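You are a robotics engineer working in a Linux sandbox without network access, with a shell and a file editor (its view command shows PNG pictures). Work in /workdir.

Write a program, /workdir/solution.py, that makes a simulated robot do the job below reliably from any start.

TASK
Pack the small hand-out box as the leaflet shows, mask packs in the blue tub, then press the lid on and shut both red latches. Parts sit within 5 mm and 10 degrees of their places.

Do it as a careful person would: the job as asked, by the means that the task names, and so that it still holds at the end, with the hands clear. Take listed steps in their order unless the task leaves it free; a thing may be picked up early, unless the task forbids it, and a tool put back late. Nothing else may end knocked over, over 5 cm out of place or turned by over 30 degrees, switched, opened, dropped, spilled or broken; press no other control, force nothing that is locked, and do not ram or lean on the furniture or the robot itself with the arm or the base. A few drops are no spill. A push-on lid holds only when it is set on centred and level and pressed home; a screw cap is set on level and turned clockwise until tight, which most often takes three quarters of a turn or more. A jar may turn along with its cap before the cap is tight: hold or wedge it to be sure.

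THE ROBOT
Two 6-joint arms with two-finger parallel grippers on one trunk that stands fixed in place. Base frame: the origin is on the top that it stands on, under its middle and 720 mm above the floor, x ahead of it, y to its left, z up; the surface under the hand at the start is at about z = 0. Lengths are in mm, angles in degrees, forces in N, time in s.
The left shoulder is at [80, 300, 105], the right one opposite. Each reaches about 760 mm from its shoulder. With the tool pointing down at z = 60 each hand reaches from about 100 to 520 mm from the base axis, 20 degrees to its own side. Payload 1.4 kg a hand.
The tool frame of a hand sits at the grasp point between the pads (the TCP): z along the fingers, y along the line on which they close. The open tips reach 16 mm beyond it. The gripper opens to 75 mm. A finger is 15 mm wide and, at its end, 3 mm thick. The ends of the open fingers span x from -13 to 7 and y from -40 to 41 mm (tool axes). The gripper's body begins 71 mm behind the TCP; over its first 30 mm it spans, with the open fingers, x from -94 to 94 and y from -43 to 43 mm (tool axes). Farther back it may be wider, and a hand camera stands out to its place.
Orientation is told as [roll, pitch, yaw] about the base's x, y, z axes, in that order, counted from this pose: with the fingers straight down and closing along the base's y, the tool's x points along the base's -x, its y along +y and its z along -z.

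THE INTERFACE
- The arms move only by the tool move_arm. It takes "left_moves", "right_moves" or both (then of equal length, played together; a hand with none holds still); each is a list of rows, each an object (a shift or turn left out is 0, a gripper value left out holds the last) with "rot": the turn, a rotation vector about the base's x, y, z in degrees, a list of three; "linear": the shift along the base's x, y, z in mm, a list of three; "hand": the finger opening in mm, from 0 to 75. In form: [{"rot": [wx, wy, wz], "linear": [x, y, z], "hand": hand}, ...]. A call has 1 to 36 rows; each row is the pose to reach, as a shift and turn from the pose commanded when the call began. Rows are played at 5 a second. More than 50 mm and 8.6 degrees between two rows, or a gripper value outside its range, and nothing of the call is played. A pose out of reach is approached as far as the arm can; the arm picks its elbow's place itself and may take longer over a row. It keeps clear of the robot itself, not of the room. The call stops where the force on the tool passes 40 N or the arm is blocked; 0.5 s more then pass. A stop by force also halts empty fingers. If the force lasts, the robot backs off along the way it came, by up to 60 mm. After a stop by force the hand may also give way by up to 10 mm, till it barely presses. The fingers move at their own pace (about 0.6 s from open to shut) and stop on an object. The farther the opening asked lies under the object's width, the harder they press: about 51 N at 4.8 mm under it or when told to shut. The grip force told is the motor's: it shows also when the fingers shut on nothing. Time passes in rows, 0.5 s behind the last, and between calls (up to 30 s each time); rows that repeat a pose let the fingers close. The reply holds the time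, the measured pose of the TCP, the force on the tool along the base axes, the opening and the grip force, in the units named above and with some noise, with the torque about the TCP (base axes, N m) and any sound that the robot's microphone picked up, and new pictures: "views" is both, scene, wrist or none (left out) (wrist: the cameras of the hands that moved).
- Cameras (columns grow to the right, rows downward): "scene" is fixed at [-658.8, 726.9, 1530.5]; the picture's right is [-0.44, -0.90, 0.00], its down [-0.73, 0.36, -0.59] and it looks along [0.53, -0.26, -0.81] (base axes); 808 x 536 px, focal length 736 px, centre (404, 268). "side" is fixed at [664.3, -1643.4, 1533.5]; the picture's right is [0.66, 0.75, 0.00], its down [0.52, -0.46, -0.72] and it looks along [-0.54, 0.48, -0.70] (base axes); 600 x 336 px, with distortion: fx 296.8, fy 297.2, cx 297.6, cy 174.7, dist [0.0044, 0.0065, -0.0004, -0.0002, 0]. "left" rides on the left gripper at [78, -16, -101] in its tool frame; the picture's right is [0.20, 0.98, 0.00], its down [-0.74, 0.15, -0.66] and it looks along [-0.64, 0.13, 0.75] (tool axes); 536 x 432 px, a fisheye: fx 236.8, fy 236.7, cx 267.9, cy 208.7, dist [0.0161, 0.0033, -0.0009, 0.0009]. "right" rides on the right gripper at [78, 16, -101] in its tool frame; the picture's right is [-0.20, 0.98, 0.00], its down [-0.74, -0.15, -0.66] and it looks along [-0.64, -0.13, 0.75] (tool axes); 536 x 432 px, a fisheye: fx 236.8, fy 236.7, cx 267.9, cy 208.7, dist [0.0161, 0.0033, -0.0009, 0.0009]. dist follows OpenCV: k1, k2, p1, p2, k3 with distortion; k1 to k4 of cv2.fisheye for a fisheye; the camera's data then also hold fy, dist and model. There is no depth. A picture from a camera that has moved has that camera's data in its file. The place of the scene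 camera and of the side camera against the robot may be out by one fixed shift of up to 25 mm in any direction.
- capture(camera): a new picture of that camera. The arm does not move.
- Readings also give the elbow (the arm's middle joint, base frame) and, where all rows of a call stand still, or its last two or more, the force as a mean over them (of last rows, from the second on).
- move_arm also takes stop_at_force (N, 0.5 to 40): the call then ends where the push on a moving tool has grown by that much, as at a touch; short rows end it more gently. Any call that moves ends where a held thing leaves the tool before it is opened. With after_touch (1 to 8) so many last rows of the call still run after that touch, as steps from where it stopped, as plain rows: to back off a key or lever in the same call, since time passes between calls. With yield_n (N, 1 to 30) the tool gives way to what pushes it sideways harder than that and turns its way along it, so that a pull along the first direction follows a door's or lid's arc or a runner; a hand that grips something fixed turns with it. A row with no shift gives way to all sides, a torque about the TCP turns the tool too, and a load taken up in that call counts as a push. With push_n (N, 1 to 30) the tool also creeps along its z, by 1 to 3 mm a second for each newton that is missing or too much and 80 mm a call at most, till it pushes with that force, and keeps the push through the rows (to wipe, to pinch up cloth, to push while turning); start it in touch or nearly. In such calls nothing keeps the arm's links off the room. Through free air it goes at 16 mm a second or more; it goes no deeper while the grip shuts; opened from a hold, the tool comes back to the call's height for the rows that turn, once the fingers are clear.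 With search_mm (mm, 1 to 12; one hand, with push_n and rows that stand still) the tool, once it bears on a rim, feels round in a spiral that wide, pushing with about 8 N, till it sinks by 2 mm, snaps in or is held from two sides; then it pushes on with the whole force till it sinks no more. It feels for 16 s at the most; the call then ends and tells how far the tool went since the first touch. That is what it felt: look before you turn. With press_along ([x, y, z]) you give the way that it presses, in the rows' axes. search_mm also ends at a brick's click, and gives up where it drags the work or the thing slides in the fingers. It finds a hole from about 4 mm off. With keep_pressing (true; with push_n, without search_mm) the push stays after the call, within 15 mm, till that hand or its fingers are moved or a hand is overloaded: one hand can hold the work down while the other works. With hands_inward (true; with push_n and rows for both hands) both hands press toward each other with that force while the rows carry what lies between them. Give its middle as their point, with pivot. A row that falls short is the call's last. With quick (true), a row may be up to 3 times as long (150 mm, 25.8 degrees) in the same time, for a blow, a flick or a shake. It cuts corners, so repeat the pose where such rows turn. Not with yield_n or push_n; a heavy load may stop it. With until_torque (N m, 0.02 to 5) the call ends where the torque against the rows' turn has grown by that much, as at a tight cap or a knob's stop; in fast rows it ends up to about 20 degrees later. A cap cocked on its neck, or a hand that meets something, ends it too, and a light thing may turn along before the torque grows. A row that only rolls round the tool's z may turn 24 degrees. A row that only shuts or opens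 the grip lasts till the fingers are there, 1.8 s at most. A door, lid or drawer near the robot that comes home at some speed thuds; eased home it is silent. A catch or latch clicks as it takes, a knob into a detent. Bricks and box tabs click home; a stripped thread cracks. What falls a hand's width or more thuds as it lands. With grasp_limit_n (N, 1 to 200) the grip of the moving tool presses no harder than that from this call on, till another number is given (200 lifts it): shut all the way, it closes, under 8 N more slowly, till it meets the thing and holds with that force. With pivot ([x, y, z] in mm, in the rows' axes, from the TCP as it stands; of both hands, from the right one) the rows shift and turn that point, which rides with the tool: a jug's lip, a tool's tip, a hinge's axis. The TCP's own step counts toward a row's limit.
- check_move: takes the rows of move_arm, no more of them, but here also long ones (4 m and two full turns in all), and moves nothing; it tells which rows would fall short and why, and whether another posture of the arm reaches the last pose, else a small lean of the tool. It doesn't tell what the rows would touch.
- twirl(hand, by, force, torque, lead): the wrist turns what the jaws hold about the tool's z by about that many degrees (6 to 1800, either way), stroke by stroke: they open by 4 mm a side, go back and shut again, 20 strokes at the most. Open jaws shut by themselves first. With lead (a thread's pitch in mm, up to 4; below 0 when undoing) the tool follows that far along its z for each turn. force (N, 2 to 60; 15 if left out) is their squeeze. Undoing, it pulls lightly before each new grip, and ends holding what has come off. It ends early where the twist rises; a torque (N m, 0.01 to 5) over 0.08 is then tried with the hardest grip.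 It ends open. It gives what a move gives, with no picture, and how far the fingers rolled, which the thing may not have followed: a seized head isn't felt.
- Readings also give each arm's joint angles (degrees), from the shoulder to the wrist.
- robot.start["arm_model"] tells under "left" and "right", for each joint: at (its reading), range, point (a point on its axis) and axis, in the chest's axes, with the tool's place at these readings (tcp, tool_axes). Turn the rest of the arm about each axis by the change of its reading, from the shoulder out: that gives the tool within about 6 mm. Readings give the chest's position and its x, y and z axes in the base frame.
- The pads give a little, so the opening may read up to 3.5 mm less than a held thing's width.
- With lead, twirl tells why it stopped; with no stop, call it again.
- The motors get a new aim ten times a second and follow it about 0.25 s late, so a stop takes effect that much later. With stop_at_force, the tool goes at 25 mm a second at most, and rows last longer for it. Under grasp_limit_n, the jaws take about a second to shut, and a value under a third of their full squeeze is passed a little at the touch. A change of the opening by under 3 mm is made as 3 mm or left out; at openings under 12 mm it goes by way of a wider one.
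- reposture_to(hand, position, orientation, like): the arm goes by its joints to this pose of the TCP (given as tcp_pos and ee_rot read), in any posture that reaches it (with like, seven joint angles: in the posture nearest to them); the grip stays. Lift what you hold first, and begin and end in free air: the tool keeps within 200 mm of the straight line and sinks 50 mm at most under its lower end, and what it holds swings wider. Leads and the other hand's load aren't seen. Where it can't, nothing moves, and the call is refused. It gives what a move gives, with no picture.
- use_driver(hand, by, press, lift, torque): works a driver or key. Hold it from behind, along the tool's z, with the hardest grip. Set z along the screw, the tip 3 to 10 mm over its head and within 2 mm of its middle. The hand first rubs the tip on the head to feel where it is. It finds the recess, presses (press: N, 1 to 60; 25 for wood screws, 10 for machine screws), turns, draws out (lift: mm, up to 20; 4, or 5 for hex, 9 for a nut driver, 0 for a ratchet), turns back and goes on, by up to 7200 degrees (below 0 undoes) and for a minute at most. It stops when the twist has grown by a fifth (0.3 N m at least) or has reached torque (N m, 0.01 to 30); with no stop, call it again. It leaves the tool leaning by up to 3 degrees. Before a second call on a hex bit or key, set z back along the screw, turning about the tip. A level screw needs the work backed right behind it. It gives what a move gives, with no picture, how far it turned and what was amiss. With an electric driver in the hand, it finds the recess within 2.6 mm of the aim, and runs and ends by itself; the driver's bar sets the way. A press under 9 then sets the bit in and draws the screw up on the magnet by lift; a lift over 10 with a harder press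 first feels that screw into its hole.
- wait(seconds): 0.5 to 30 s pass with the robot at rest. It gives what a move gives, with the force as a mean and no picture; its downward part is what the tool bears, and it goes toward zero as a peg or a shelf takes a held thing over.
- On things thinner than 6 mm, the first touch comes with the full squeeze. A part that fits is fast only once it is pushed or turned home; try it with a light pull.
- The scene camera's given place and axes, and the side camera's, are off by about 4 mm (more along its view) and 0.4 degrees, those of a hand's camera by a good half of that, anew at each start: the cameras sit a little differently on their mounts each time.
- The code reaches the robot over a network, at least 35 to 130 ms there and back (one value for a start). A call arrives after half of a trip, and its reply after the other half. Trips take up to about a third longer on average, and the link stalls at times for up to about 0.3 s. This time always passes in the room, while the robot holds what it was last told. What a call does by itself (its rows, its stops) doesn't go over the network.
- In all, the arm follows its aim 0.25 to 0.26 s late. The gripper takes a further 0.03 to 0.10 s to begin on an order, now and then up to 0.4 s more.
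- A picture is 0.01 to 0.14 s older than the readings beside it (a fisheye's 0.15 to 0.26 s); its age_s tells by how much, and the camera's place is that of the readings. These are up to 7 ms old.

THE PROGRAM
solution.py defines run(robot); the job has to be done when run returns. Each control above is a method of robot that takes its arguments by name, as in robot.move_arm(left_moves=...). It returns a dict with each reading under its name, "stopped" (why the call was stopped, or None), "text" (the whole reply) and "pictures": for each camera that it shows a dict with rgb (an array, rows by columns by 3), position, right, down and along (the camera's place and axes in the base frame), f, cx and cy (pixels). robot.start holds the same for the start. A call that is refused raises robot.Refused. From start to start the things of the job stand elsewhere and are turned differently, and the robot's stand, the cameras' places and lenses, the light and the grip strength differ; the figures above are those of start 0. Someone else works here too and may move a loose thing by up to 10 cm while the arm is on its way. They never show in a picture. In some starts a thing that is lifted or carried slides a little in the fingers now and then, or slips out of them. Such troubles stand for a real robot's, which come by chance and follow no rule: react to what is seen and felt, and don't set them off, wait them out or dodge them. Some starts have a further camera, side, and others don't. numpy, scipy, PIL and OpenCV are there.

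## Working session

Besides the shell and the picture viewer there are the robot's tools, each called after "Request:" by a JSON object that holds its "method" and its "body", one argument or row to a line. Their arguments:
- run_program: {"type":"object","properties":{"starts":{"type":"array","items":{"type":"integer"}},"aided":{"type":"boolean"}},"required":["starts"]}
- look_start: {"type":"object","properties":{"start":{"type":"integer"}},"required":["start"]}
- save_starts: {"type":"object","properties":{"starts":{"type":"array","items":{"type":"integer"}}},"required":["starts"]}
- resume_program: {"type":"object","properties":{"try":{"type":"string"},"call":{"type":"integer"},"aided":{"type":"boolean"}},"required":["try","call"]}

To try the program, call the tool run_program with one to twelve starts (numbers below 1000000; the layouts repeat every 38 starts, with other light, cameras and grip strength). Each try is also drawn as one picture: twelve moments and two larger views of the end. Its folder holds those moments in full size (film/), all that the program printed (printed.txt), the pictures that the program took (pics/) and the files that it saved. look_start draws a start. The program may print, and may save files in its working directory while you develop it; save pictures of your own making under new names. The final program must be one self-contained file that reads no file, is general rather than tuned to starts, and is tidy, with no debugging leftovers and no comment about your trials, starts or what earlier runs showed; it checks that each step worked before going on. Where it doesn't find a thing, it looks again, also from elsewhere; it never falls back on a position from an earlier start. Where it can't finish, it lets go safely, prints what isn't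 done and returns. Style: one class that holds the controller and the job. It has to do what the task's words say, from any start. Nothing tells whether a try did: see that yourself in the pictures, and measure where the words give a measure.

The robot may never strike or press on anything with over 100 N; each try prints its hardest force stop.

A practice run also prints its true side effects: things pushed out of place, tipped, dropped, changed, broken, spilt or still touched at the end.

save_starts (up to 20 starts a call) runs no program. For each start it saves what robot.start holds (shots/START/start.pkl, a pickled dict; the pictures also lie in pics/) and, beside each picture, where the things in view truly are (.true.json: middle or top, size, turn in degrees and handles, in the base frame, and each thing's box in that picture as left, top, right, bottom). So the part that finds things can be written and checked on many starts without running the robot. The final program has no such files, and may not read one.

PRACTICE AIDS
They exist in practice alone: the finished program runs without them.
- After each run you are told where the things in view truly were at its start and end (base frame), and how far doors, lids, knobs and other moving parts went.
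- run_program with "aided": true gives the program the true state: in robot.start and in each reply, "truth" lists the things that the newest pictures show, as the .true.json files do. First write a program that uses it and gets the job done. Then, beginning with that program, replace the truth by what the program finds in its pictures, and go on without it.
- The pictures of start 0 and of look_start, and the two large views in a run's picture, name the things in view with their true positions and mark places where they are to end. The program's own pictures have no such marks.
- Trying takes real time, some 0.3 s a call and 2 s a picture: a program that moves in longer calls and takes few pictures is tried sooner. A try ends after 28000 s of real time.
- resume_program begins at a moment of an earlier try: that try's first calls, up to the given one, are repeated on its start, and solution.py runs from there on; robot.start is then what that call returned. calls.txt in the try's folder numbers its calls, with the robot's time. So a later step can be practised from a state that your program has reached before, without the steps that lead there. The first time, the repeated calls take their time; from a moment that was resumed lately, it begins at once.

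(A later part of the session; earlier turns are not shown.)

```bash
cd /workdir/dev; sed -n 288,470p job.py
```

```text
        for hand, view in sorted([(hand, view) for hand in SIDE for view in VIEWS[hand]], key=distance):
            shots += self.scan(hand, [view])
            if len(shots) > 1:
                yield shots[-4:]

    def lacking(self):
        return [kind for kind in ORDER if len(self.all(kind)) < COUNTS[kind]]

    def search(self):
        """Looks for one of the things that are missing, first near where one was last seen, and then at it from close by."""
        spot = (300, 0, 0) if self.last_seen is None else self.last_seen
        for shots in self.sweep(spot):
            for kind in self.lacking():
                T = self.scene.spot(shots, kind)
                self.note('spot', kind, [(round(float(f[0]), 2), round(float(f[2]), 2), round(f[3])) for f in self.scene.found], 'none' if T is None else apply(T, MIDDLE[kind]))  #D
                if T is None:
                    continue
                close = self.scan(*self.scene.viewpoints(apply(T, MIDDLE[kind])))
                T = self.scene.spot(close, kind)
                self.note('spot close', kind, len(close), [(round(float(f[0]), 2), round(float(f[2]), 2), round(f[3])) for f in self.scene.found])  #D
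                if T is not None:
                    self.scene.enter(close, kind, T)
                    self.robot.found(self, close)  #D
                    return
        self.last_seen = None
        raise Setback('not found: ' + ', '.join(self.lacking()))

    def find_kit(self):
        """Looks for the box, open or closed, after it has been moved."""
        scene, was = self.scene, self.scene.kit()[0]
        for shots in self.sweep(was.T[:3, 3]):
            if scene.find_box(shots) if was.kind == 'box' else scene.find_closed(shots):
                self.astray = False
                return
        raise Setback('the box was not found')

    # ------------------------------------------------------------ carrying

    def all(self, kind):
        return self.scene.all(kind)

    def loose(self, kind):
        return [thing for thing in self.all(kind) if not thing.packed]

    def container(self, kind):
        return self.all(PLACES[kind][0])[0]

    def vacant(self, kind):
        """The places of a kind that are to be filled next: a row grows from its first thing on."""
        places = [self.container(kind).T @ T for T in PLACES[kind][1]]
        away = [min([norm(t.T[:2, 3] - T[:2, 3]) for t in self.all(kind) if t.packed], default=34) for T in places]
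        free = [(a, T) for a, T in zip(away, places) if a > 17]
        return [T for a, T in free if a < min(a for a, _ in free) + 17]

    def nearest_place(self, kind, T):
        places = self.container(kind).T @ np.array([place @ S for place in PLACES[kind][1] for S in turns(kind)])
        return min(places, key=lambda place: norm(gap(T, place)))

    def misfit(self, thing, T):
        """How far a thing at T is from its nearest place: the shift of its middle, and the turn in degrees."""
        middle, place = pose(MIDDLE[thing.kind]), self.nearest_place(thing.kind, T)
        off = gap(T @ middle, place @ middle)
        return off[:3], norm(off[3:5] if thing.kind == 'bottle' else off[3:])

    def reach(self, carry):
        """Brings the open hand round a thing: down from above, or straight on to one that the other hand holds out.
        Tells whether it got there."""
        hand, thing, grip, scene = carry.hand, carry.thing, carry.grip, self.scene
        thing.T, held_out = thing.T @ carry.turn, self.held(other(hand))
        if not held_out:
            self.park(other(hand))

        def goal(back):
            T = thing.T @ grip.leaned(carry.lean)
            return pose(back * (-T[:3, 2] if held_out else unit(UP - T[:3, 1] * T[2, 1]))) @ T

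        opening = scene.opening(thing, grip, carry.lean)
        clear = thing.top() - apply(thing.T, grip.at)[2] + grip.depth + 8
        self.travel(hand, scene.aloft(hand, goal(clear), hand_points(opening)), opening, look=True, wind=True)
        scene.doubt(thing, (4, 4, 0.1, 0.1, 0.1, 3))
        self.look(hand, wanted=thing)
        self.sink(hand, goal(clear + 6))
        scene.doubt(thing, (1, 1, 0.1, 0.1, 0.1, 0.5))
        self.look(hand, wanted=thing)
        self.note('   over', gap(self.tool(hand), goal(clear + 6)))  #D
        self.line_up(hand, goal, clear, 2.2)
        for _ in range(3):
            self.glide(hand, goal(0), 5, gently=2)
            off = gap(self.tool(hand), goal(0))
            self.note('   at', off)  #D
            if norm(off[:2]) < 3 and -4.5 < off[2] < 2.5:
                return True
        self.glide(hand, goal(clear), 10)
        return False

    def take(self, carry):
        """Picks a thing up. Tells whether the hand has it."""
        hand, thing, grip = carry.hand, carry.thing, carry.grip
        if not self.reach(carry):
            return False
        self.fingers(hand, 0, grasp_limit_n=SQUEEZE[thing.kind])
        self.note('grip', self.width(hand), self.reply[hand + '_gripper_force'])  #D
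        if not -6 < self.width(hand) - grip.thickness < 4 + abs(carry.lean) / 5:
            self.fingers(hand, self.scene.opening(thing, grip, carry.lean))
            self.lift(hand, 35)
            self.forget(thing, thing.T)
            return False
        self.scene.grasp(thing, hand, self.tool(hand), grip)
        return True

    def check_load(self, hand, thing):
        """Looks at a carried thing and at what lies below it."""
        was = thing.T  #D
        slid = self.scene.slid(self.shot(hand), thing)
        if not slid:
            self.scene.loosen([thing], thing.play(), apply(thing.T, thing.grip.at))
        self.look(hand)
        self.note('   in hand', gap(thing.T, was), self.width(hand), 'SLID' * slid)  #D

    @staticmethod
    def aim(thing, frame, place):
        """Tells for each height the tool's pose that holds a thing over a place on the frame (or on the table), as last seen."""
        return lambda rise: raised(frame.T @ place if frame else place, rise) @ inv(thing.T)

    def height(self, hand, thing, goal):
        return gap(self.tool(hand) @ thing.T, goal(0) @ thing.T)[2]

    def hover(self, hand, thing, goal, entry):
        """Carries a thing to above its goal, and looks."""
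        self.travel(hand, self.scene.aloft(hand, goal(entry + 9), self.bulk(hand)), look=True, wind=True)
        self.scene.shaken()
        self.check_load(hand, thing)

    def come_over(self, hand, thing, goal, entry):
        """Brings a thing from there to just over the mouth of its place."""
        self.sink(hand, goal(entry + 9))
        self.check_load(hand, thing)
        self.note('   over', gap(self.tool(hand) @ thing.T, goal(0) @ thing.T))  #D
        self.line_up(hand, goal, entry + 3, 1.2)

    def lower(self, hand, thing, goal, to, within, pushes=(0, 1)):
        """Lowers a thing to a height over its goal, or until it stands. Tells whether it came within so much of that."""
        for push in pushes:
            self.glide(hand, goal(to), 4, gently=push)
            self.note('   down', to, gap(self.tool(hand) @ thing.T, goal(0) @ thing.T))  #D
            if self.height(hand, thing, goal) < to + within:
                return True
        return False

    def enter(self, hand, thing, frame, place, slants):
        """Brings a thing a little way into the mouth of its place. Tells whether it went in. A slant is an end and an angle:
        a pack goes in with that end first, leans it on the slot's wall, and is levelled there."""
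        entry = ENTRY[thing.kind]

        def goal(end, angle, shift):
            return self.aim(thing, frame, slanted(place, end, angle, shift))

        end, angle = next((slant for slant in slants if self.scene.can_visit(
            hand, thing, [goal(*slant, -4.5)(rise) for rise in (entry - 16, entry + 9)])), (0, 0))
        self.note('   slant', end, angle)  #D
        self.hover(hand, thing, goal(end, angle, -4.5), entry)
        self.come_over(hand, thing, goal(end, angle, -4.5), entry)
        if not self.lower(hand, thing, goal(end, angle, -4.5), entry - 16, 5):
            return False
        for angle, shift in ((angle, 4), (0, 6)) if end else ():
            self.glide(hand, goal(end, angle, shift)(entry - 15), 3, gently=3)
            self.note('   leant', gap(self.tool(hand) @ thing.T, goal(end, angle, 0)(entry - 15) @ thing.T))  #D
        return True

    def insert(self, hand, thing, frame, place):
        """Lowers a carried thing into its place on the frame. Tells whether it stands as deep as it should."""
        goal, inward = self.aim(thing, frame, place), -np.sign(place[0, 0])
        slants = [(inward, 12), (-inward, 12), (inward, 8), (-inward, 8)]
        for dodge in DODGES:
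            hooked = thing.kind == 'wipes' or thing.kind == 'mask' and thing.knocked
            if self.enter(hand, thing, frame, pose(dodge) @ place, slants * hooked):
                self.lower(hand, thing, goal, -4, 8)
                if self.height(hand, thing, goal) < 8.5:
                    return True
            thing.knocked = True
            self.hover(hand, thing, goal, ENTRY[thing.kind])
            swung = norm(gap(inv(thing.T), thing.grip.G)[3:])
            if swung > 15 and thing.kind != 'bottle' or not self.scene.can_visit(hand, thing, [goal(0), goal(ENTRY[thing.kind])]):
```

```bash
cd /workdir/dev; sed -n 1,270p plan.py
```

```text
from find import *

# ---------------------------------------------------------------- planning

# How far each kind goes straight down into its place.
ENTRY = {'tub': 50.0, 'mask': 46.0, 'wipes': 30.0, 'bottle': 30.0, 'lid': 14.0}
# The gap at each pad on the way to a thing and after letting it go.
OPEN, RELEASE = 7.0, 3.0
TIP = 16.5
# How far hand and load keep above all else on their way over the table.
HEADROOM = 16.0
# How far the hand may lean across its closing line when it takes a thing; the thing then tips to meet the pads.
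LEANS = {'tub': (0, 12, 22, 32, 42), 'mask': (0, -12, 12, -22, 22, -32, 32), 'bottle': (0,), 'lid': (0, -10, 10)}
LEANS['wipes'] = LEANS['mask']
DRAG_LEANS = (0, -12, 12, -24, 24, -34, 34, -44, 44)
# The camera mast and the arms' feet.
FIXTURES = [slab(-51, 51, -51, 51, 0, 57), slab(-35, 35, -35, 35, 0, 96), slab(-90, 19, -19, 19, 0, 700)] + [
    b + (60, y, 0) for y in (-300, 300) for b in (slab(-40, 40, -105, 105, 0, 22), slab(-62, 62, -62, 62, 0, 160))]

# The room that the turning shoulders take, and the layer over the table in which things stand.
SHOULDERS = [slab(-75, 75, -75, 75, 0, 220) + (60, y, 0) for y in (-300, 300)], np.eye(4)
LAYER = [slab(-900, 1100, -1200, 1200, 0, 85)], np.eye(4)
# Poses from which to take a closer look at something.
STATIONS = {hand: np.array([polar(hand, out, r, z, pitch, turn) for out in range(-70, 81, 15) for r in range(130, 490, 50)
                            for z in (140, 200) for pitch in (-40, -20, 0, 15) for turn in range(-100, 101, 50)]) for hand in SIDE}


class Grip:
    """A way to take a thing: the tool's pose G in the thing's frame, and the thickness between the pads. The hand comes
    from the thing's top, turned by R and then tilted about its closing line. The fingertips pass the point at by depth.
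    A bar, which has no wall below it, is taken less deep when the hand leans."""

    def __init__(self, at, R, tilt, thickness, cost, depth, flip=0, bar=False):
        self.at, self.across, self.up, self.by_top = np.array(at, float), R[:, 1], R[:, 2], R[2, 2] > 0.9
        self.G = pose(at, R @ rz(flip) @ ry(tilt) @ DOWN) @ pose((0, 0, depth - TIP))
        self.tilt, self.thickness, self.cost, self.depth, self.bar = tilt, thickness, cost + (tilt / 30) ** 2, depth, bar

    def leaned(self, lean):
        leaning = rotv(lean * np.cross(self.up, self.across))
        return pose(self.at, leaning) @ pose(-self.at) @ self.G @ pose((0, 0, -self.bar * min(abs(lean) / 4, 5)))

    def opening(self, lean, room=OPEN):
        if self.bar:
            return self.thickness + 2 * room
        return min((self.thickness + 2 * room + 2 * self.depth * abs(np.sin(np.radians(lean)))) / np.cos(np.radians(lean)), 75)


TILTS = np.arange(-42, 43, 7)
PACKS = {'mask': 18, 'wipes': 21}
GRIPS = {
    'bottle': [Grip((0, 0, 58), rz(0), t, 17.5, 0, 9.5) for t in TILTS],
    'lid': [Grip((x, 0, 31), rz(0), t, 18, abs(x) / 15, 13.5, bar=True) for t in TILTS for x in (0, -15, 15, -30, 30)],
    'tub': [Grip((54, y, 37), rz(-90), t, 3, abs(y) / 40, 10.5, f) for t in TILTS[1:-1] for f in (0, 180) for y in np.arange(-72, 73, 18)]
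           + [Grip((x, 93, 37), rz(0), t, 3, 1 + abs(x) / 40, 10.5, f) for t in TILTS[1:-1] for f in (0, 180) for x in (0, -25, 25)],
    **{kind: [Grip((x, 0, 47), rz(0), t, thickness, (x / 25) ** 2, 11.5) for t in TILTS for x in (0, -17, 17, -32, 32)]
       for kind, thickness in PACKS.items()},
}
# Ways to pick up what has fallen over, in sets of one thickness: a pack from its face, or from its bottom or end.
HOLDS = {
    'bottle': [[Grip((0, 0, 19), ry(90), t, 26, 0, 6, f) for t in TILTS[::2] for f in (0, 180)]],
    **{kind: [[Grip((x, 0, 28), rx(-90), t, 56, 1 - abs(x) / 30, 4.5, f) for t in TILTS[::2] for f in (0, 180) for x in (-28, -12, 12, 28)],
              [Grip(at, R, t, thickness, 0, 11.5, f) for t in TILTS[::2] for f in (0, 180)
               for at, R in (((-15, 0, 9), rx(180)), ((15, 0, 9), rx(180)), ((37, 0, 22), ry(90)))]] for kind, thickness in PACKS.items()},
}


def turns(kind):
    """The turns that leave a thing looking the same."""
    return np.array([flat(0, 0, a) for a in range(0, 360, 15 if kind == 'bottle' else 180)])


def slanted(place, end, angle, shift):
    """A pack's pose near its place, with one end (1 or -1) dipped by an angle and that end's lower corner shifted outward."""
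    return place @ pose((end * (50 + shift), 0, 0), ry(end * angle)) @ pose((-end * 50, 0, 0))


def hand_points(width):
    """Points on the hand, each with the room that it wants."""
    along, back, thick = np.array(FINGER).T
    points = []
    for z in (16.5, 10, 4, -2, -9, -16, -23, -30, -38, -46, -54, -70):
        b, t = np.interp(-z, -along, back), np.interp(-z, -along, thick)
        points += [(x, s * (width / 2 + y), z, max(0, -z / 14 - 1)) for x in np.linspace(7, b, 2 + int((7 - b) / 14))
                   for s in (1, -1) for y in ((0, t) if x in (7, b) else (t,))]
    points += [(x, y, -78, 8) for x in (-90, -65, -40, -15, 5) for y in (-40, 0, 40)]
    points += [(80, y, -103, 22) for y in (-14, 14)] + [(35, 0, -108, 20)] + [(-44, 0, z, 48) for z in (-120, -165)]
    return np.array(points, float)


def thing_points(thing, T):
    """Points round the bottom and the top of a thing at T."""
    low, high = thing.bounds
    V = corners(np.array([low, high if thing.kind != 'lid' else high * (1, 1, 0.3)]))
    parts = [spread(V, np.array([0, 2, 6, 4, 0]) + k, 14.0) for k in (0, 1)]
    P = np.vstack([V] + [V[a] + (V[b] - V[a]) * f for a, b, f in parts])
    return np.c_[apply(T, P), np.zeros(len(P))]


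class Room:
    """Solids on the table as upright prisms. One that is as long as it is wide counts as round."""

    def __init__(self, placed):
        self.prisms = []
        for solids, T in [(FIXTURES, np.eye(4))] + placed:
            axis = T[:3, np.argmin(np.abs(T[2, :2]) + (0, 0.2))]
            R = rz(np.degrees(np.arctan2(axis[1], axis[0])))
            for solid in solids:
                P = apply(T, corners(solid)) @ R
                half = np.ptp(P, axis=0)[:2] / 2
                radius = half.min() if np.ptp(half) < 1 else 0
                self.prisms.append((R[:2, :2], (P.max(0) + P.min(0))[:2] / 2, half - radius, radius, P[:, 2].max()))

    def clearance(self, Ts, points, enough=12.0):
        """For each pose, the least room that the points riding on it have."""
        P = carried(Ts, points)
        low = P[..., 2] - points[:, 3]
        lowest, span = low.min(1), (norm(points[:, :3]) + points[:, 3]).max() + enough
        out = np.minimum(lowest + 1, enough)
        for R, middle, half, radius, top in self.prisms:
            near = np.flatnonzero((lowest < top + enough) & (np.max(np.abs(Ts[:, :2, 3] @ R - middle) - half, 1) < span + radius))
            i, j = np.nonzero(low[near] < top + enough)
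            if len(i):
                x, y = (np.abs(P[near[i], j, :2] @ R - middle) - half).T
                aside = np.where((x > 0) & (y > 0), np.hypot(x, y), np.maximum(x, y)) - radius - points[j, 3]
                np.minimum.at(out, near[i], np.maximum(aside, low[near[i], j] - top))
        return out


def leaflet_depth(Ts, points):
    """How deep the points come into the region where the leaflet stands."""
    P = carried(Ts, points)
    return np.max(np.minimum(P[..., 0] + points[:, 3] - 550 - 0.4 * P[..., 2], 200 - P[..., 1]), 1).clip(0)


def shoulder_depth(hand, Ts, points):
    """How deep the points come into the margin that the robot keeps round the arm's own shoulder."""
    P = carried(Ts, points) - shoulder(hand)
    return np.max(np.minimum(78 - norm(P[..., :2]), 70 - P[..., 2]) + points[:, 3], 1).clip(0)


def finger_edges(R):
    """The four long edges of the closed fingers, held as R, from their tips up."""
    return np.array([[(x, s * thick, z) for z, back, thick in FINGER for x in [(7.5, back)[k]]] for k in (0, 1) for s in (1, -1)]) @ R.T


def overhang(R):
    """How far from upright the inner side of such fingers is near the tips. The more, the better it lifts a latch."""
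    edges = finger_edges(R)
    low, high = [min(np.interp(edges[:, 0, 2].max() + z, edge[:, 2], edge[:, 0]) for edge in edges) for z in (3, 11)]
    return np.degrees(np.arctan2(high - low, 8))


def behind_latch(R, angle):
    """Where such fingers bear on a latch from outside when it stands at an angle; told from its hinge."""
    edges = finger_edges(R)
    points = np.vstack([corners(part) for part in LATCH]) @ ry(angle)
    past = np.interp(angle, (-12, 90), (9, 4))
    inner = edges[np.argsort([np.interp(edges[:, 0, 2].max() + past, edge[:, 2], edge[:, 0]) for edge in edges])[:2]]
    height = points[-2, 2] - past - inner[:, 0, 2].mean()
    out = max(np.max(points[:, 0] - np.interp(points[:, 2] - height, edge[:, 2], edge[:, 0], left=99)) for edge in edges)
    return pose((out, -np.interp(points[-2, 2] - height, inner[0, :, 2], inner[:, :, 1].mean(0)), height), R)


def before_latch(R, rise):
    """Where such fingers pass by an open latch on their way down to it."""
    return pose((9 + min(rise, 20) * np.tan(np.radians(overhang(R))), 0, rise)) @ behind_latch(R, -12)


def on_latch(R, angle):
    """Where closed fingers, held as R, stand on a latch's lip; told from its hinge."""
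    tip = corners(slab(-10, 7.5, -2.8, 2.8, TIP, TIP)) @ R.T
    lowest = np.average(tip, 0, np.exp(-tip[:, 2]))
    return pose(ry(-angle) @ (27.7, 0, 11.5) - lowest, R)


def attitudes(tilts, spins):
    """Ways to hold the hand at a latch: tilted to point inward, leaning along the hinge, and spun."""
    return [(tilt, lean, ry(tilt) @ rx(lean) @ rz(spin) @ DOWN) for tilt in tilts for lean in range(-45, 46, 15) for spin in spins]


# The ways to swing a latch up and to press it home: how awkward each is, and poses that the tool comes to.
SWINGS = [(((overhang(R) - 40) / 8) ** 2 + (lean / 40) ** 2, [before_latch(R, 0), before_latch(R, 25), behind_latch(R, 35), behind_latch(R, 85)])
          for _, lean, R in attitudes(range(18, 55, 6), range(-90, 91, 30)) if 10 < overhang(R) < 46]
PRESSES = [(((tilt - 10) / 12) ** 2 + (lean / 16) ** 2, [on_latch(R, 82)]) for tilt, lean, R in attitudes(range(-16, 25, 8), (0, 90, -90, 180))]


class Carry:
    """One trip of a thing: who takes it and how, and where it goes. Both turns are of its like turns."""

    def __init__(self, cost=np.inf, hand=None, thing=None, grip=None, lean=0, turn=None, place=None, end_turn=None, drag=False):
        self.cost, self.hand, self.thing, self.grip, self.lean = cost, hand, thing, grip, lean
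        self.turn, self.place, self.end_turn, self.drag = turn, place, end_turn, drag


def cheapest(carries):
    return min(carries, key=lambda carry: carry.cost, default=Carry())


class Planner(Finder):
    """A scene that can also work out how to carry its things."""

    def standing(self, *without):
        """What is in the hand's way. A pack in its slot gives way a little."""
        return [([b * (1, 0.75 if t.packed and t.kind in ('mask', 'wipes') else 1, 1) for b in t.solids + t.clear_solids], t.T)
                for t in self.things if not t.holder and t not in without]

    def readings(self, hand, Ts):
        return ik(hand, inv(self.foot(hand)) @ Ts) - self.errors[hand][:6]

    def eased(self, hand, T):
        """T, with the tool pitched outward as far as the wrist needs it."""
        axis = unit(np.cross(T[:3, 3] - shoulder(hand), UP))
        tries = np.tile(T, (45, 1, 1))
        tries[:, :3, :3] = Rotation.from_rotvec(np.outer(np.arange(45), axis), degrees=True).as_matrix() @ T[:3, :3]
        q = self.readings(hand, tries)
        return tries[np.argmax(np.minimum(np.minimum(HIGH[3] - q[:, 3], q[:, 2] - LOW[2]), 3))]

    def aloft(self, hand, T, points):
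        """T, raised until the points on the hand are clear of all that stands on the table."""
        top = max([75] + [t.top() for t in self.things if not t.holder])
        for _ in range(3):
            lowest = np.min(apply(T, points[:, :3])[:, 2] - points[:, 3])
            T = self.eased(hand, raised(T, max(top + HEADROOM - lowest, 0)))
        return T

    def climb(self, hand, T, points, least=0):
        """Poses from T straight up."""
        top = self.aloft(hand, raised(T, least), points)
        rises = np.linspace(0, top[2, 3] - T[2, 3], 2 + int((top[2, 3] - T[2, 3]) / 15))[1:-1]
        return [T] + [self.eased(hand, raised(T, rise)) for rise in rises] + [top]

    def wall_depth(self, Ts, points):
        return np.max(carried(Ts, points)[..., 1] + points[:, 3] + 12 - self.wall, 1).clip(0)

    def trespass(self, Ts, points):
        """How badly the points on a hand, or the wrist over them, come too near the leaflet or the wall."""
        return leaflet_depth(Ts, points) + 8 * self.wall_depth(Ts, np.vstack([points, (-CRANK, 0, -HAND - WRIST, 88)]))

    def faults(self, Ts, points):
        """How much too near the points on a hand come to anything at each of the poses."""
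        return self.trespass(Ts, points) + 4 * (12 - Room(self.standing() + [SHOULDERS]).clearance(Ts, points))

    def route(self, hand, start, goal, points, stops):
        """Tool poses from start to goal: up, across and down, drawing the hand in or out where the way asks for it.
        The more often the arm has been stopped on its way, the farther the hand is drawn in."""
        up, down = self.climb(hand, start, points), self.climb(hand, goal, points)[::-1]
        a, b = ik(hand, up[-1]), ik(hand, down[0])
        found = []
        for k, r in enumerate([(None, 380, 300, 220), (300, 220), (220,)][stops]):
            bend = 0 if r is None else (ik(hand, polar(hand, 0, r, 170, -10)) - (a + b) / 2) * (0, 1, 1, 1, 1, 0)
            shares = np.linspace(0, 1, 3 + int(np.abs(b - a).max() / 6))[1:-1]
            way = np.array([self.aloft(hand, fk(hand, a + (b - a) * f + bend * np.sin(np.pi * f) ** 0.7), points) for f in shares])
            fault = self.faults(way, points).max()
            found.append((fault + 6 * k, way))
            if fault < 6:
                break
        return up + list(min(found, key=lambda f: f[0])[1]) + down

    def visit_costs(self, hand, Ts, room, width, straight):
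        """What it costs to come down to each of the tool poses; infinite where the arm can't."""
        shape, Ts = Ts.shape[:-2], Ts.reshape(-1, 4, 4)
        q = self.readings(hand, Ts)
        slack = np.minimum(margin(q), margin(self.readings(hand, raised(Ts, straight))))
        cost, points = np.full(len(Ts), np.inf), hand_points(width)
        at_mast = (q[:, 0] > 79) & (q[:, 1] > -15)
        possible = np.flatnonzero((slack > 2.5) & (np.abs(q[:, 0]) < 112) & ~at_mast)
        for k in np.array_split(possible, 1 + len(possible) // 1000) if len(possible) else []:
            clear = room.clearance(Ts[k], points)
            cost[k] = np.where(clear > 1.2, 6 / clear.clip(1) + 4 / (slack[k] - 1) + (np.maximum(55 - q[k, 2], 0) / 20) ** 2
                               + (q[k, 5] / 130) ** 4 + self.trespass(Ts[k], points) / 15 + shoulder_depth(hand, Ts[k], points) / 3, np.inf)
```

```bash
cd /workdir/dev; sed -n 270,520p plan.py; cat shapes.py
```

```text
                               + (q[k, 5] / 130) ** 4 + self.trespass(Ts[k], points) / 15 + shoulder_depth(hand, Ts[k], points) / 3, np.inf)
        return cost.reshape(shape)

    def can_visit(self, hand, load, Ts):
        """Whether the arm reaches the tool poses with the hand clear of all but its load."""
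        Ts = np.array(Ts)
        clear = Room(self.standing()).clearance(Ts, hand_points(load.grip.thickness))
        return margin(self.readings(hand, Ts)).min() > 0 and clear.min() > -1

    def viewpoints(self, at):
        """A hand, and three poses from which its camera has a free view of a point, from near by and from different sides."""
        found = []
        for hand, Ts in STATIONS.items():
            eyes = Ts @ self.mount[hand]
            rays = at - eyes[:, :3, 3]
            right, down, along = np.einsum('nij,ni->jn', eyes[:, :3, :3], rays)
            aside, below = np.degrees(np.arctan2((right, down), along))
            hidden = np.any([behind(at, eyes[:, :3, 3], T, solids, 0).any(1) for solids, T in self.standing() + [SHOULDERS]], 0)
            cost = (self.visit_costs(hand, Ts, Room([LAYER]), 0, 0) + 8 * ramp(-SIDE[hand] * Ts[:, 1, 3], 40, 160) + 5 * hidden
                    + (norm(rays) / 170) ** 2 + (aside / 28) ** 2 + ((below + 24) / 14) ** 2)
            total, views = 0, []
            for _ in range(3):
                k = np.argmin(cost)
                total, views = total + cost[k], views + [Ts[k]]
                cost = cost + 8 * ramp(unit(rays) @ unit(rays[k]), 0.72, 0.95)
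            found.append((total, hand, views))
        return min(found, key=lambda f: f[0])[1:]

    def in_box(self, thing):
        box = self.kit()[0]
        return np.all(np.abs(apply(inv(box.T), thing.middle()))[:2] < box.bounds[1, :2])

    def opening(self, thing, grip, lean):
        """How wide the fingers go to take a thing; less wide in the crowded box."""
        return grip.opening(lean, RELEASE + 0.5 if self.in_box(thing) and thing.middle()[2] < 55 else OPEN)

    def options(self, hand, kind, grips, places, room, use, width, straight, lean=0):
        """The cost of a visit for each of the places, the grips in use and the like turns."""
        S = turns(kind)
        cost = np.full((len(places), len(grips), len(S)), np.inf)
        if len(use):
            Ts = np.array(places)[:, None, None] @ S[None, None] @ np.array([grips[g].leaned(lean) for g in use])[None, :, None]
            cost[:, use] = self.visit_costs(hand, Ts, room, width, straight) + (grips is not GRIPS[kind]) * 30 * Ts[..., 2, 1] ** 2
        return cost

    def tipping(self, thing, grip, lean):
        """For each like turn, what it costs that a thing has to tip to meet the pads of a leaning hand."""
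        tipped = raised(thing.T @ turns(thing.kind) @ grip.leaned(lean) @ inv(grip.G), 3)
        cramped = Room(self.standing(thing)).clearance(tipped, thing_points(thing, np.eye(4))) < 0
        return (lean / 14) ** 2 + cramped * (thing.kind in PACKS) * abs(lean) / 4

    def takes(self, hand, thing, grips, leans, use=None):
        """For each of the grips: the cost of taking a thing where it is, with the best turn and lean."""
        kind, use = thing.kind, range(len(grips)) if use is None else use
        room = Room(self.standing(thing) + [(thing.solids if kind == 'tub' else thing.clear_solids, thing.T)])
        cost = np.stack([self.options(hand, kind, grips, [thing.T], room, use, self.opening(thing, grips[0], lean), 25, lean)[0]
                         + self.tipping(thing, grips[0], lean) for lean in leans], 1)
        lean, turn = np.unravel_index(cost.reshape(len(grips), -1).argmin(1), cost.shape[1:])
        tries = thing.tries[hand]
        wary = tries * (1.5 + 2 * np.random.default_rng(tries).random(len(grips)))
        return cost.min((1, 2)) + wary + [g.cost for g in grips], turns(kind)[turn], np.array(leans)[lean]

    def puts(self, hand, thing, places, use=None, straight=None):
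        """For each place and grip: the cost of putting a thing there with the best turn, and that turn."""
        grips = GRIPS[thing.kind]
        cost = self.options(hand, thing.kind, grips, places, Room(self.standing(thing)), range(len(grips)) if use is None else use,
                            grips[0].thickness + 2 * RELEASE, ENTRY[thing.kind] if straight is None else straight)
        return cost.min(2), turns(thing.kind)[cost.argmin(2)]

    def pick_up(self, thing):
        """The cheapest way to get a thing into a hand, wherever it is to go then."""
        sets, leans = (HOLDS.get(thing.kind, []), (0, -9, 9)) if thing.fallen() else ([GRIPS[thing.kind]], LEANS[thing.kind])
        found = []
        for hand in SIDE:
            for grips in sets:
                take, starts, lean = self.takes(hand, thing, grips, leans)
                found += [Carry(take[g], hand, thing, grips[g], lean[g], starts[g]) for g in np.argsort(take)[:8] if take[g] < np.inf]
        for carry in found if thing.fallen() else []:
            carry.cost += self.handover(thing, carry.hand, inv(carry.grip.G), carry.grip.thickness).cost / 2
        return cheapest(found)

    def handover(self, thing, giver, held, thickness):
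        """Where in the air the other hand can best take by its top a thing that lies as held in the giver's, and how."""
        taker, kind, room = other(giver), thing.kind, Room([LAYER])
        attitudes = Rotation.from_euler('yxz', np.mgrid[-90:91:30, -90:91:30, 0:360:20].reshape(3, -1).T, degrees=True).as_matrix()
        poses = np.array([pose((x, y, 180), R) for x in (250, 320, 390) for y in (-60, 0, 60) for R in attitudes]) @ pose(-MIDDLE[kind])

        def visits(hand, tools, width):
            Ts = tools[:, None] @ np.array([np.eye(4), pose((0, 0, -80))])
            inward = (tools[:, 1, 3] - 170 * tools[:, 1, 2] - 44 * tools[:, 1, 0]) * -SIDE[hand]
            return self.visit_costs(hand, Ts, room, width, 0).max(1) + ramp(inward, -100, 60) * 4

        cost = visits(giver, poses @ inv(held), 75) + 2 * (1 - poses[:, 2, 2])
        cost += thing.tries[taker] * 2 * np.random.default_rng(thing.tries[taker]).random(len(cost))
        poses, cost = poses[np.argsort(cost)[:1500]], np.sort(cost)[:1500]
        theirs, found = hand_points(min(thickness + 14, 75)), []
        for grip in [grip for grip in GRIPS[kind] if grip.tilt in (-14, 0, 14)]:
            for S in turns(kind)[::3 if kind == 'bottle' else 1]:
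                mine = hand_points(grip.opening(0))
                apart = np.min(norm(apply(held @ S @ grip.G, mine[:, :3])[:, None] - theirs[:, :3]) - mine[:, 3:] - theirs[:, 3])
                if apart > 10:
                    total = cost + visits(taker, poses @ S @ grip.G, 40) + grip.cost + 30 / (apart - 5)
                    found.append(Carry(total.min(), taker, None, grip, 0, S, poses[np.argmin(total)]))
        return cheapest(found)

    def direct(self, things, places):
        """The cheapest way to carry one of the things to one of the places."""
        kind, found = things[0].kind, []
        for hand in SIDE:
            put, ends = self.puts(hand, things[0], places)
            for thing in things:
                take, starts, leans = self.takes(hand, thing, GRIPS[kind], LEANS[kind], np.flatnonzero(np.isfinite(put).any(0)))
                p, g = np.unravel_index(np.argmin(put + take), put.shape)
                found.append(Carry(put[p, g] + take[g], hand, thing, GRIPS[kind][g], leans[g], starts[g], places[p], ends[p, g]))
        return cheapest(found)

    def free(self, thing, Ts):
        """Which of the poses leave room on the table all round a thing."""
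        points = thing_points(thing, np.eye(4))
        points = np.vstack([points, points * (0.5, 0.5, 1, 1)])
        others = [(t.solids + [t.bounds], raised(t.T, 150)) for t in self.things if not t.holder and t is not thing]
        return Room(others + [SHOULDERS]).clearance(raised(Ts, 20), points, 20) - self.wall_depth(Ts, points) > 14

    def spots(self, thing):
        """Poses where a thing can be stood for a new grip: on the table and, for the tub, on the empty rack."""
        yaws = {'bottle': [0], 'tub': range(0, 180, 20), 'lid': range(0, 180, 20)}.get(thing.kind, range(0, 180, 30))
        spots = np.array([flat(x, self.wall - y, a) for x in range(130, 540, 40) for y in range(200, 1300, 40) for a in yaws])
        spots = spots[leaflet_depth(spots, thing_points(thing, np.eye(4))) == 0]
        spots = spots[self.free(thing, spots)]
        box = self.all('box')[0]
        spots = spots[np.argsort(norm(spots[:, :2, 3] - box.T[:2, 3]) + 0.3 * norm(spots[:, :2, 3] - thing.T[:2, 3]))][:600]
        spots = list(spots[np.random.default_rng(0).permutation(len(spots))[:150]])
        if thing.kind == 'tub' and not any(t.packed for t in self.things):
            spots += [box.T @ flat(14, 0, a, 28.2) for a in (70, 80, 90, 100, 110)]
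        return spots

    def aside(self, hand, thing, tool):
        """A pose in which to put a carried thing down on the table near by: upright if it is held by its top."""
        held, rest = thing.T, np.eye(4)
        if not thing.grip.by_top:
            rest = laid(thing.kind, pose(R=DOWN) @ pose(-thing.middle()) @ held)
        thing.T = tool @ held
        spots = np.array([spot @ S @ rest for spot in self.spots(thing) if spot[2, 3] == 0 for S in turns(thing.kind)])
        thing.T = held
        cost = self.visit_costs(hand, spots @ inv(held), Room(self.standing()), thing.grip.opening(0), 15) + 9 * ~self.free(thing, spots)
        return spots[np.argmin(cost + norm(spots[:, :2, 3] - tool[:2, 3]) / 150)]

    def drags(self, thing):
        """Poses to which a thing can be slid toward the arms."""
        ends = []
        for d in [(x, y, 0, 0, 0, a) for x in range(-280, -20, 50) for y in range(-150, 151, 50) for a in range(-60, 61, 20)]:
            way = np.array([nudge(thing.T, np.multiply(d, f)) for f in (0.3, 0.65, 1)])
            ends.append(way)
        ends = np.array(ends)
        return list(ends[self.free(thing, ends.reshape(-1, 4, 4)).reshape(-1, 3).all(1), 2])

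    def onward(self, thing, spots, places):
        """What it would cost to carry a thing on from each of the spots."""
        kind, cost = thing.kind, 25 + norm(np.array(spots)[:, :2, 3] - places[0][:2, 3]) / 30
        for hand in SIDE:
            put = self.puts(hand, thing, places)[0].min(0) + [g.cost for g in GRIPS[kind]]
            use = [g for g in np.argsort(put)[:14] if put[g] < np.inf]
            take = self.options(hand, kind, GRIPS[kind], spots, Room(self.standing(thing)), use, GRIPS[kind][0].opening(0), 25).min(2)
            cost = np.minimum(cost, (take + put).min(1))
        return cost

    def relay(self, thing, places):
        """The cheapest first trip of a way over a free spot."""
        kind, spots, found = thing.kind, self.spots(thing), []
        onward = self.onward(thing, spots, places) if spots else None
        for hand in SIDE if spots else []:
            take, starts, leans = self.takes(hand, thing, GRIPS[kind], LEANS[kind])
            put, ends = self.puts(hand, thing, spots, [g for g in np.argsort(take)[:24] if take[g] < np.inf], 15)
            total = put + take + onward[:, None]
            p, g = np.unravel_index(np.argmin(total), total.shape)
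            found.append(Carry(total[p, g], hand, thing, GRIPS[kind][g], leans[g], starts[g], spots[p], ends[p, g]))
        return cheapest(found)

    def draw_near(self, thing, places):
        """The cheapest way to draw a thing nearer over the table."""
        ends = np.array(self.drags(thing))
        if not len(ends):
            return Carry()
        return self.slide(thing, ends, self.onward(thing, ends, places) + np.array([norm(gap(T, thing.T)) for T in ends]) / 100)

    def slide(self, thing, ends, onward):
        """The cheapest way to slide a thing to one of the ends, each with its onward cost."""
        kind, found = thing.kind, []
        for hand in SIDE:
            take, starts, leans = self.takes(hand, thing, GRIPS[kind], DRAG_LEANS)
            for g in [g for g in np.argsort(take)[:6] if take[g] < np.inf]:
                tools = ends @ starts[g] @ GRIPS[kind][g].leaned(leans[g])
                total = self.visit_costs(hand, tools, Room(self.standing(thing)), 35, 20) + onward + take[g] / 2
                p = np.argmin(total)
                found.append(Carry(total[p], hand, thing, GRIPS[kind][g], leans[g], starts[g], ends[p], starts[g], drag=True))
        return cheapest(found)

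    def choose(self, things, places):
        """The next trip that brings one of the things to one of the places, or nearer to it. What has fallen over is
        only picked up, and so is a thing that stands in the way of one that can't be got at."""
        standing = sorted([t for t in things if not t.fallen()], key=lambda t: norm(t.T[:2, 3] - places[0][:2, 3]))
        best, detour = self.direct(standing, places) if standing else Carry(), Carry()
        for thing in standing if best.cost > 11 else []:
            if detour.cost > 20:
                detour = cheapest([detour, self.relay(thing, places)] + [self.draw_near(thing, places) for _ in range(thing.kind == 'lid')])
        best = detour if detour.cost + 3 < best.cost else best
        if best.cost == np.inf:
            best = cheapest([self.pick_up(thing) for thing in things if thing.fallen()])
        if best.cost == np.inf:
            near = [t for t in self.things if t not in self.kit() + things and any(
                norm(t.middle() - thing.middle()) < norm(t.bounds[1] - MIDDLE[t.kind]) + 90 for thing in things)]
            best = cheapest([self.pick_up(thing) for thing in near])
        return best

    def latching(self, hinge):
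        """What it costs to shut a latch, with the hand and its attitudes to swing the latch up and to press it home."""
        found = []
        for hand in SIDE:
            swing, press = [self.visit_costs(hand, hinge @ np.array([poses for _, poses in ways]), Room([]), 0, 12).max(1)
                            + [cost for cost, _ in ways] for ways in (SWINGS, PRESSES)]
            R, pressings = SWINGS[np.argmin(swing)][1][0][:3, :3], np.array([poses[0][:3, :3] for _, poses in PRESSES])
            press += norm(vec(R.T @ pressings)) / 150
            found.append((swing.min() + press.min(), hand, R, pressings[np.argmin(press)]))
        return min(found, key=lambda plan: plan[0])

    def slides(self, lid, moves, latches):
        """Where the closed box gets to by those of the moves that keep it as clear of the fixtures and the leaflet as it is.
        The latches reach out so far from its middle."""
        parts = [rounded(150, 107, 14, -70, 6)] + [np.c_[np.full(8, x), np.linspace(-35, 35, 8), np.full(8, -34)] for x in (-latches, latches)]
        points = np.pad(np.vstack(parts) + (0, 0, 20), ((0, 0), (0, 1)))
        ways = np.array([[nudge(lid.T, np.multiply(move, share)) for share in np.linspace(0, 1, 7)] for move in moves])
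        Ts = ways.reshape(-1, 4, 4)
        clear = (Room([]).clearance(Ts, points) - leaflet_depth(Ts, points)).reshape(len(ways), -1)
        return ways[clear.min(1) > min(clear[0, 0], 8) - 1, -1]

    def make_room(self, lid, latches):
        """The way to slide and turn the closed box, if one of the latches is hard to get at where it stands."""
        def cost(T):
            return sum(self.latching(T @ turn @ HINGE)[0] for turn in latches)

        if cost(lid.T) < 4.2 * len(latches):
            return None
        ends = self.slides(lid, [(x, y, 0, 0, 0, a) for x in (0, 25) for y in (-30, 0, 30) for a in range(-60, 61, 15)], 193)
        carry = self.slide(lid, ends, np.array([cost(T) + norm(gap(T, lid.T)) / 50 for T in ends]))
        return carry if carry.cost < cost(lid.T) else None

    def bring_home(self, lid, home):
        """The way to slide the closed box back to where it stood."""
        moves = [gap(home, lid.T) + (x, 0, 0, 0, 0, a) for x in (0, 16) for a in (-10, 0, 10)]
        ends = self.slides(lid, [np.zeros(6)] + [np.multiply(move, share) for move in moves for share in (0.5, 1)], 178)
        return self.slide(lid, ends, np.array([norm(gap(T, home)) / 4 for T in ends]))
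from core import *

# ---------------------------------------------------------------- shapes

GREY, GREEN, BLUE, ORANGE, RED, DARK, LIGHT = range(7)


def rounded(l, w, r, z, n=4):
    a = np.radians(np.linspace(0, 90, n))
    q = np.c_[l - r + r * np.cos(a), w - r + r * np.sin(a)]
    q = np.vstack([q, q[::-1] * (-1, 1), -q, q[::-1] * (1, -1)])
    return np.c_[q, np.full(len(q), float(z))]


def ring(r, z):
    return rounded(r, r, r, z, 6)


def slab(x0, x1, y0, y1, z0, z1):
    return np.array([[x0, y0, z0], [x1, y1, z1]], float)


def corners(b):
    return np.array([[x, y, z] for x in b[:, 0] for y in b[:, 1] for z in b[:, 2]])


def pebble(b, r):
    """Points on a block whose edges are rounded."""
    ways = unit(np.indices((2, 2, 2)).reshape(3, -1).T[1:] * 1.0)
    return np.vstack([c + np.sign(c - b.mean(0)) * (ways - 1) * r for c in corners(b)])


# A mark is a colour, a half width, points and, for print on a side, the axes along which that side faces outward.

def outline(colour, *points, facing=None):
    """A convex body that is seen as a patch of one colour."""
    return colour, 0.0, np.vstack(points).astype(float), facing


def line(half, *points, colour=GREY, facing=None):
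    """A bright strip along a polyline."""
    return colour, half, np.vstack(points).astype(float), facing


# The lid's height on the box, a latch's hinge as told from the lid, and the latch's plate, lip and tab.
SEAT = 70.2
HINGE = pose((163, 0, -17))
LATCH = [slab(-1.5, 27.7, -35, 35, -1.5, 1.5), slab(25.2, 27.7, -33.3, 33.3, 0, 17.8), slab(24.9, 27.4, -21.6, 21.6, -11.2, 0)]
OPEN_LATCH = np.array([[x, s * y, z] for x, y, z in ((158, 33.8, 59), (184.5, 33.8, 51.7), (190, 29.6, 68.3)) for s in (1, -1)])
# The slots of a row, and the ribs between them.
SLOTS, RIBS = np.arange(-2, 3) * 34.0, np.arange(-2.5, 3) * 34.0
# What the cameras see of each kind, in its own frame.
MARKS = {
    'box': [line(2.3, rounded(146.7, 105, 13.8, 73.9), (146.7, 91.2, 73.9)),
            *[line(1.5, (x, -92, 28.2), (x, 92, 28.2)) for x in (-20.6, 87.2, 119.3)],
            *[line(3.5, (-12, y, 19.8), (78, y, 19.8)) for y in RIBS],
            *[line(2.5, (95, y, 23.3), (111, y, 23.3)) for y in RIBS],
            *[outline(RED, OPEN_LATCH * (s, 1, 1)) for s in (1, -1)]],
    'tub': [outline(DARK, rounded(55.5, 94.5, 6, 41.9), rounded(52.9, 92.4, 6, 0)),
            *[line(4, (-40, y, 18), (40, y, 18)) for y in RIBS]],
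    'mask': [outline(GREEN, rounded(49.6, 8.5, 0.1, 56, 2)),
             *[outline(BLUE, corners(slab(-22.7, 22.7, y, y, 20.2, 41.9)), facing=(0, 1, 0)) for y in (-9, 9)],
             *[outline(GREEN, corners(slab(-48.6, 48.6, y, y, 1.8, 14.5)), facing=(0, 1, 0)) for y in (-9, 9)]],
    'wipes': [outline(BLUE, *[rounded(45.7 - i, 10 - i, 4.5 - i, z, 3) for i, z in ((4, 0), (0, 4), (0, 53.5), (4, 57.5))]),
              *[outline(ORANGE, rounded(30.2, 16.7, 6, y, 3)[:, [0, 2, 1]] + (0, 0, 28.6), facing=(0, 1, 0)) for y in (-10.5, 10.5)]],
    'bottle': [outline(ORANGE, ring(8.7, 50.5), ring(8.7, 65.4)),
               *[line(1.8, ring(13.1, z), (13.1, 0, z), colour=ORANGE, facing=(1, 1, 0)) for z in (9.9, 34)]],
    'lid': [outline(RED, pebble(slab(-60.5, 60.5, -8.7, 8.7, 26.3, 36), 2.3)),
            *[outline(RED, pebble(slab(s * 49.8, s * 59.9, -8.4, 8.4, 8.2, 29.3), 1)) for s in (1, -1)],
            *[outline(LIGHT, corners(slab(-121.8, 121.8, y - 7.6, y + 7.6, 8, 8))) for y in (-76.6, -40.8, 40.8, 76.6)]],
    'fingers': [(DARK, -1.0, np.array([(5.1, -18.9, -42), (3.5, -6.3, -9), (4.3, -1.9, 16),
                                       (4.3, 1.9, 16), (3.5, 6.3, -9), (5.1, 18.9, -42)]), None)],
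}
# The blocks that each kind is made of: those that hide what is behind them, and those that are seen through.
SOLIDS = {
    'box': [slab(-22, -19, -97, 97, 0, 28), slab(85.7, 88.7, -97, 97, 0, 28), slab(117.8, 120.8, -97, 97, 0, 28),
            *[slab(-20, 120, y - 3.5, y + 3.5, 0, 22) for y in RIBS], slab(157, 191, -35, 35, 51, 70), slab(-191, -157, -35, 35, 51, 70)],
    'tub': [slab(-56, -52, -95, 95, 0, 44), slab(52, 56, -95, 95, 0, 44), slab(-56, 56, -95, -91, 0, 44), slab(-56, 56, 91, 95, 0, 44),
            *[slab(-53, 53, y - 4.5, y + 4.5, 0, 19) for y in RIBS]],
    'mask': [slab(-50, 50, -9, 9, 0, 56)],
    'wipes': [slab(-44.5, 44.5, -10.5, 10.5, 0, 56), slab(-50, 50, -0.7, 0.7, 0, 56)],
    'bottle': [slab(-12, 12, -12, 12, 0, 45), slab(-8.5, 8.5, -8.5, 8.5, 45, 66)],
    'lid': [slab(-59, 59, -7.5, 7.5, 27, 35), slab(-59, -51, -7.5, 7.5, 8, 27), slab(51, 59, -7.5, 7.5, 8, 27)],
    'fingers': [slab(0, 0, 0, 0, 0, 0)],
}
CLEAR_SOLIDS = {
    'box': [slab(-150, -141, -107, 107, 0, 75), slab(141, 150, -107, 107, 0, 75),
            slab(-150, 150, -107, -99, 0, 75), slab(-150, 150, 99, 107, 0, 75)],
    'lid': [slab(-153, 153, -111, 111, 0, 7)],
}
BOUNDS = {kind: np.array([np.min(SOLIDS[kind] + CLEAR_SOLIDS.get(kind, []), (0, 1)), np.max(SOLIDS[kind] + CLEAR_SOLIDS.get(kind, []), (0, 1))])
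          for kind in SOLIDS}
BOUNDS['box'] = slab(-150, 150, -107, 107, 0, 75)
MIDDLE = {kind: bounds.mean(0) for kind, bounds in BOUNDS.items()}
# A finger's sections: place along the tool, back edge, thickness.
FINGER = ((16.5, -10, 2.8), (-9, -31, 7), (-38, -65, 18), (-54, -94, 24))


def finger(width, side, part):
    """Corners of one of the three convex pieces of a finger, in tool axes."""
    return np.array([[x, side * (width / 2 + y), z] for z, back, thick in FINGER[part:part + 2]
                     for x in (7.5, back) for y in (0, thick)])


def limbs(hand, tool):
    """The parts of an arm with its tool at a pose, each as a pose and blocks."""
    q = ik(hand, tool)
    points, R = chain(hand, q)[0], rz(-SIDE[hand] * q[0])
    return [(pose(points[1], R @ ry(q[1])), [slab(-45, 45, -50, 50, -45, 305)]),
            (pose(points[2], R @ ry(q[1] + q[2] - 90)), [slab(-40, 285, -45, 45, -20, 100)]),
            (tool, [slab(-32, 10, -38, 38, -20, 2), slab(-70, 10, -50, 50, -60, -20),
                    slab(-100, 100, -50, 50, -130, -60), slab(-95, 5, -50, 50, -260, -130)])]
```

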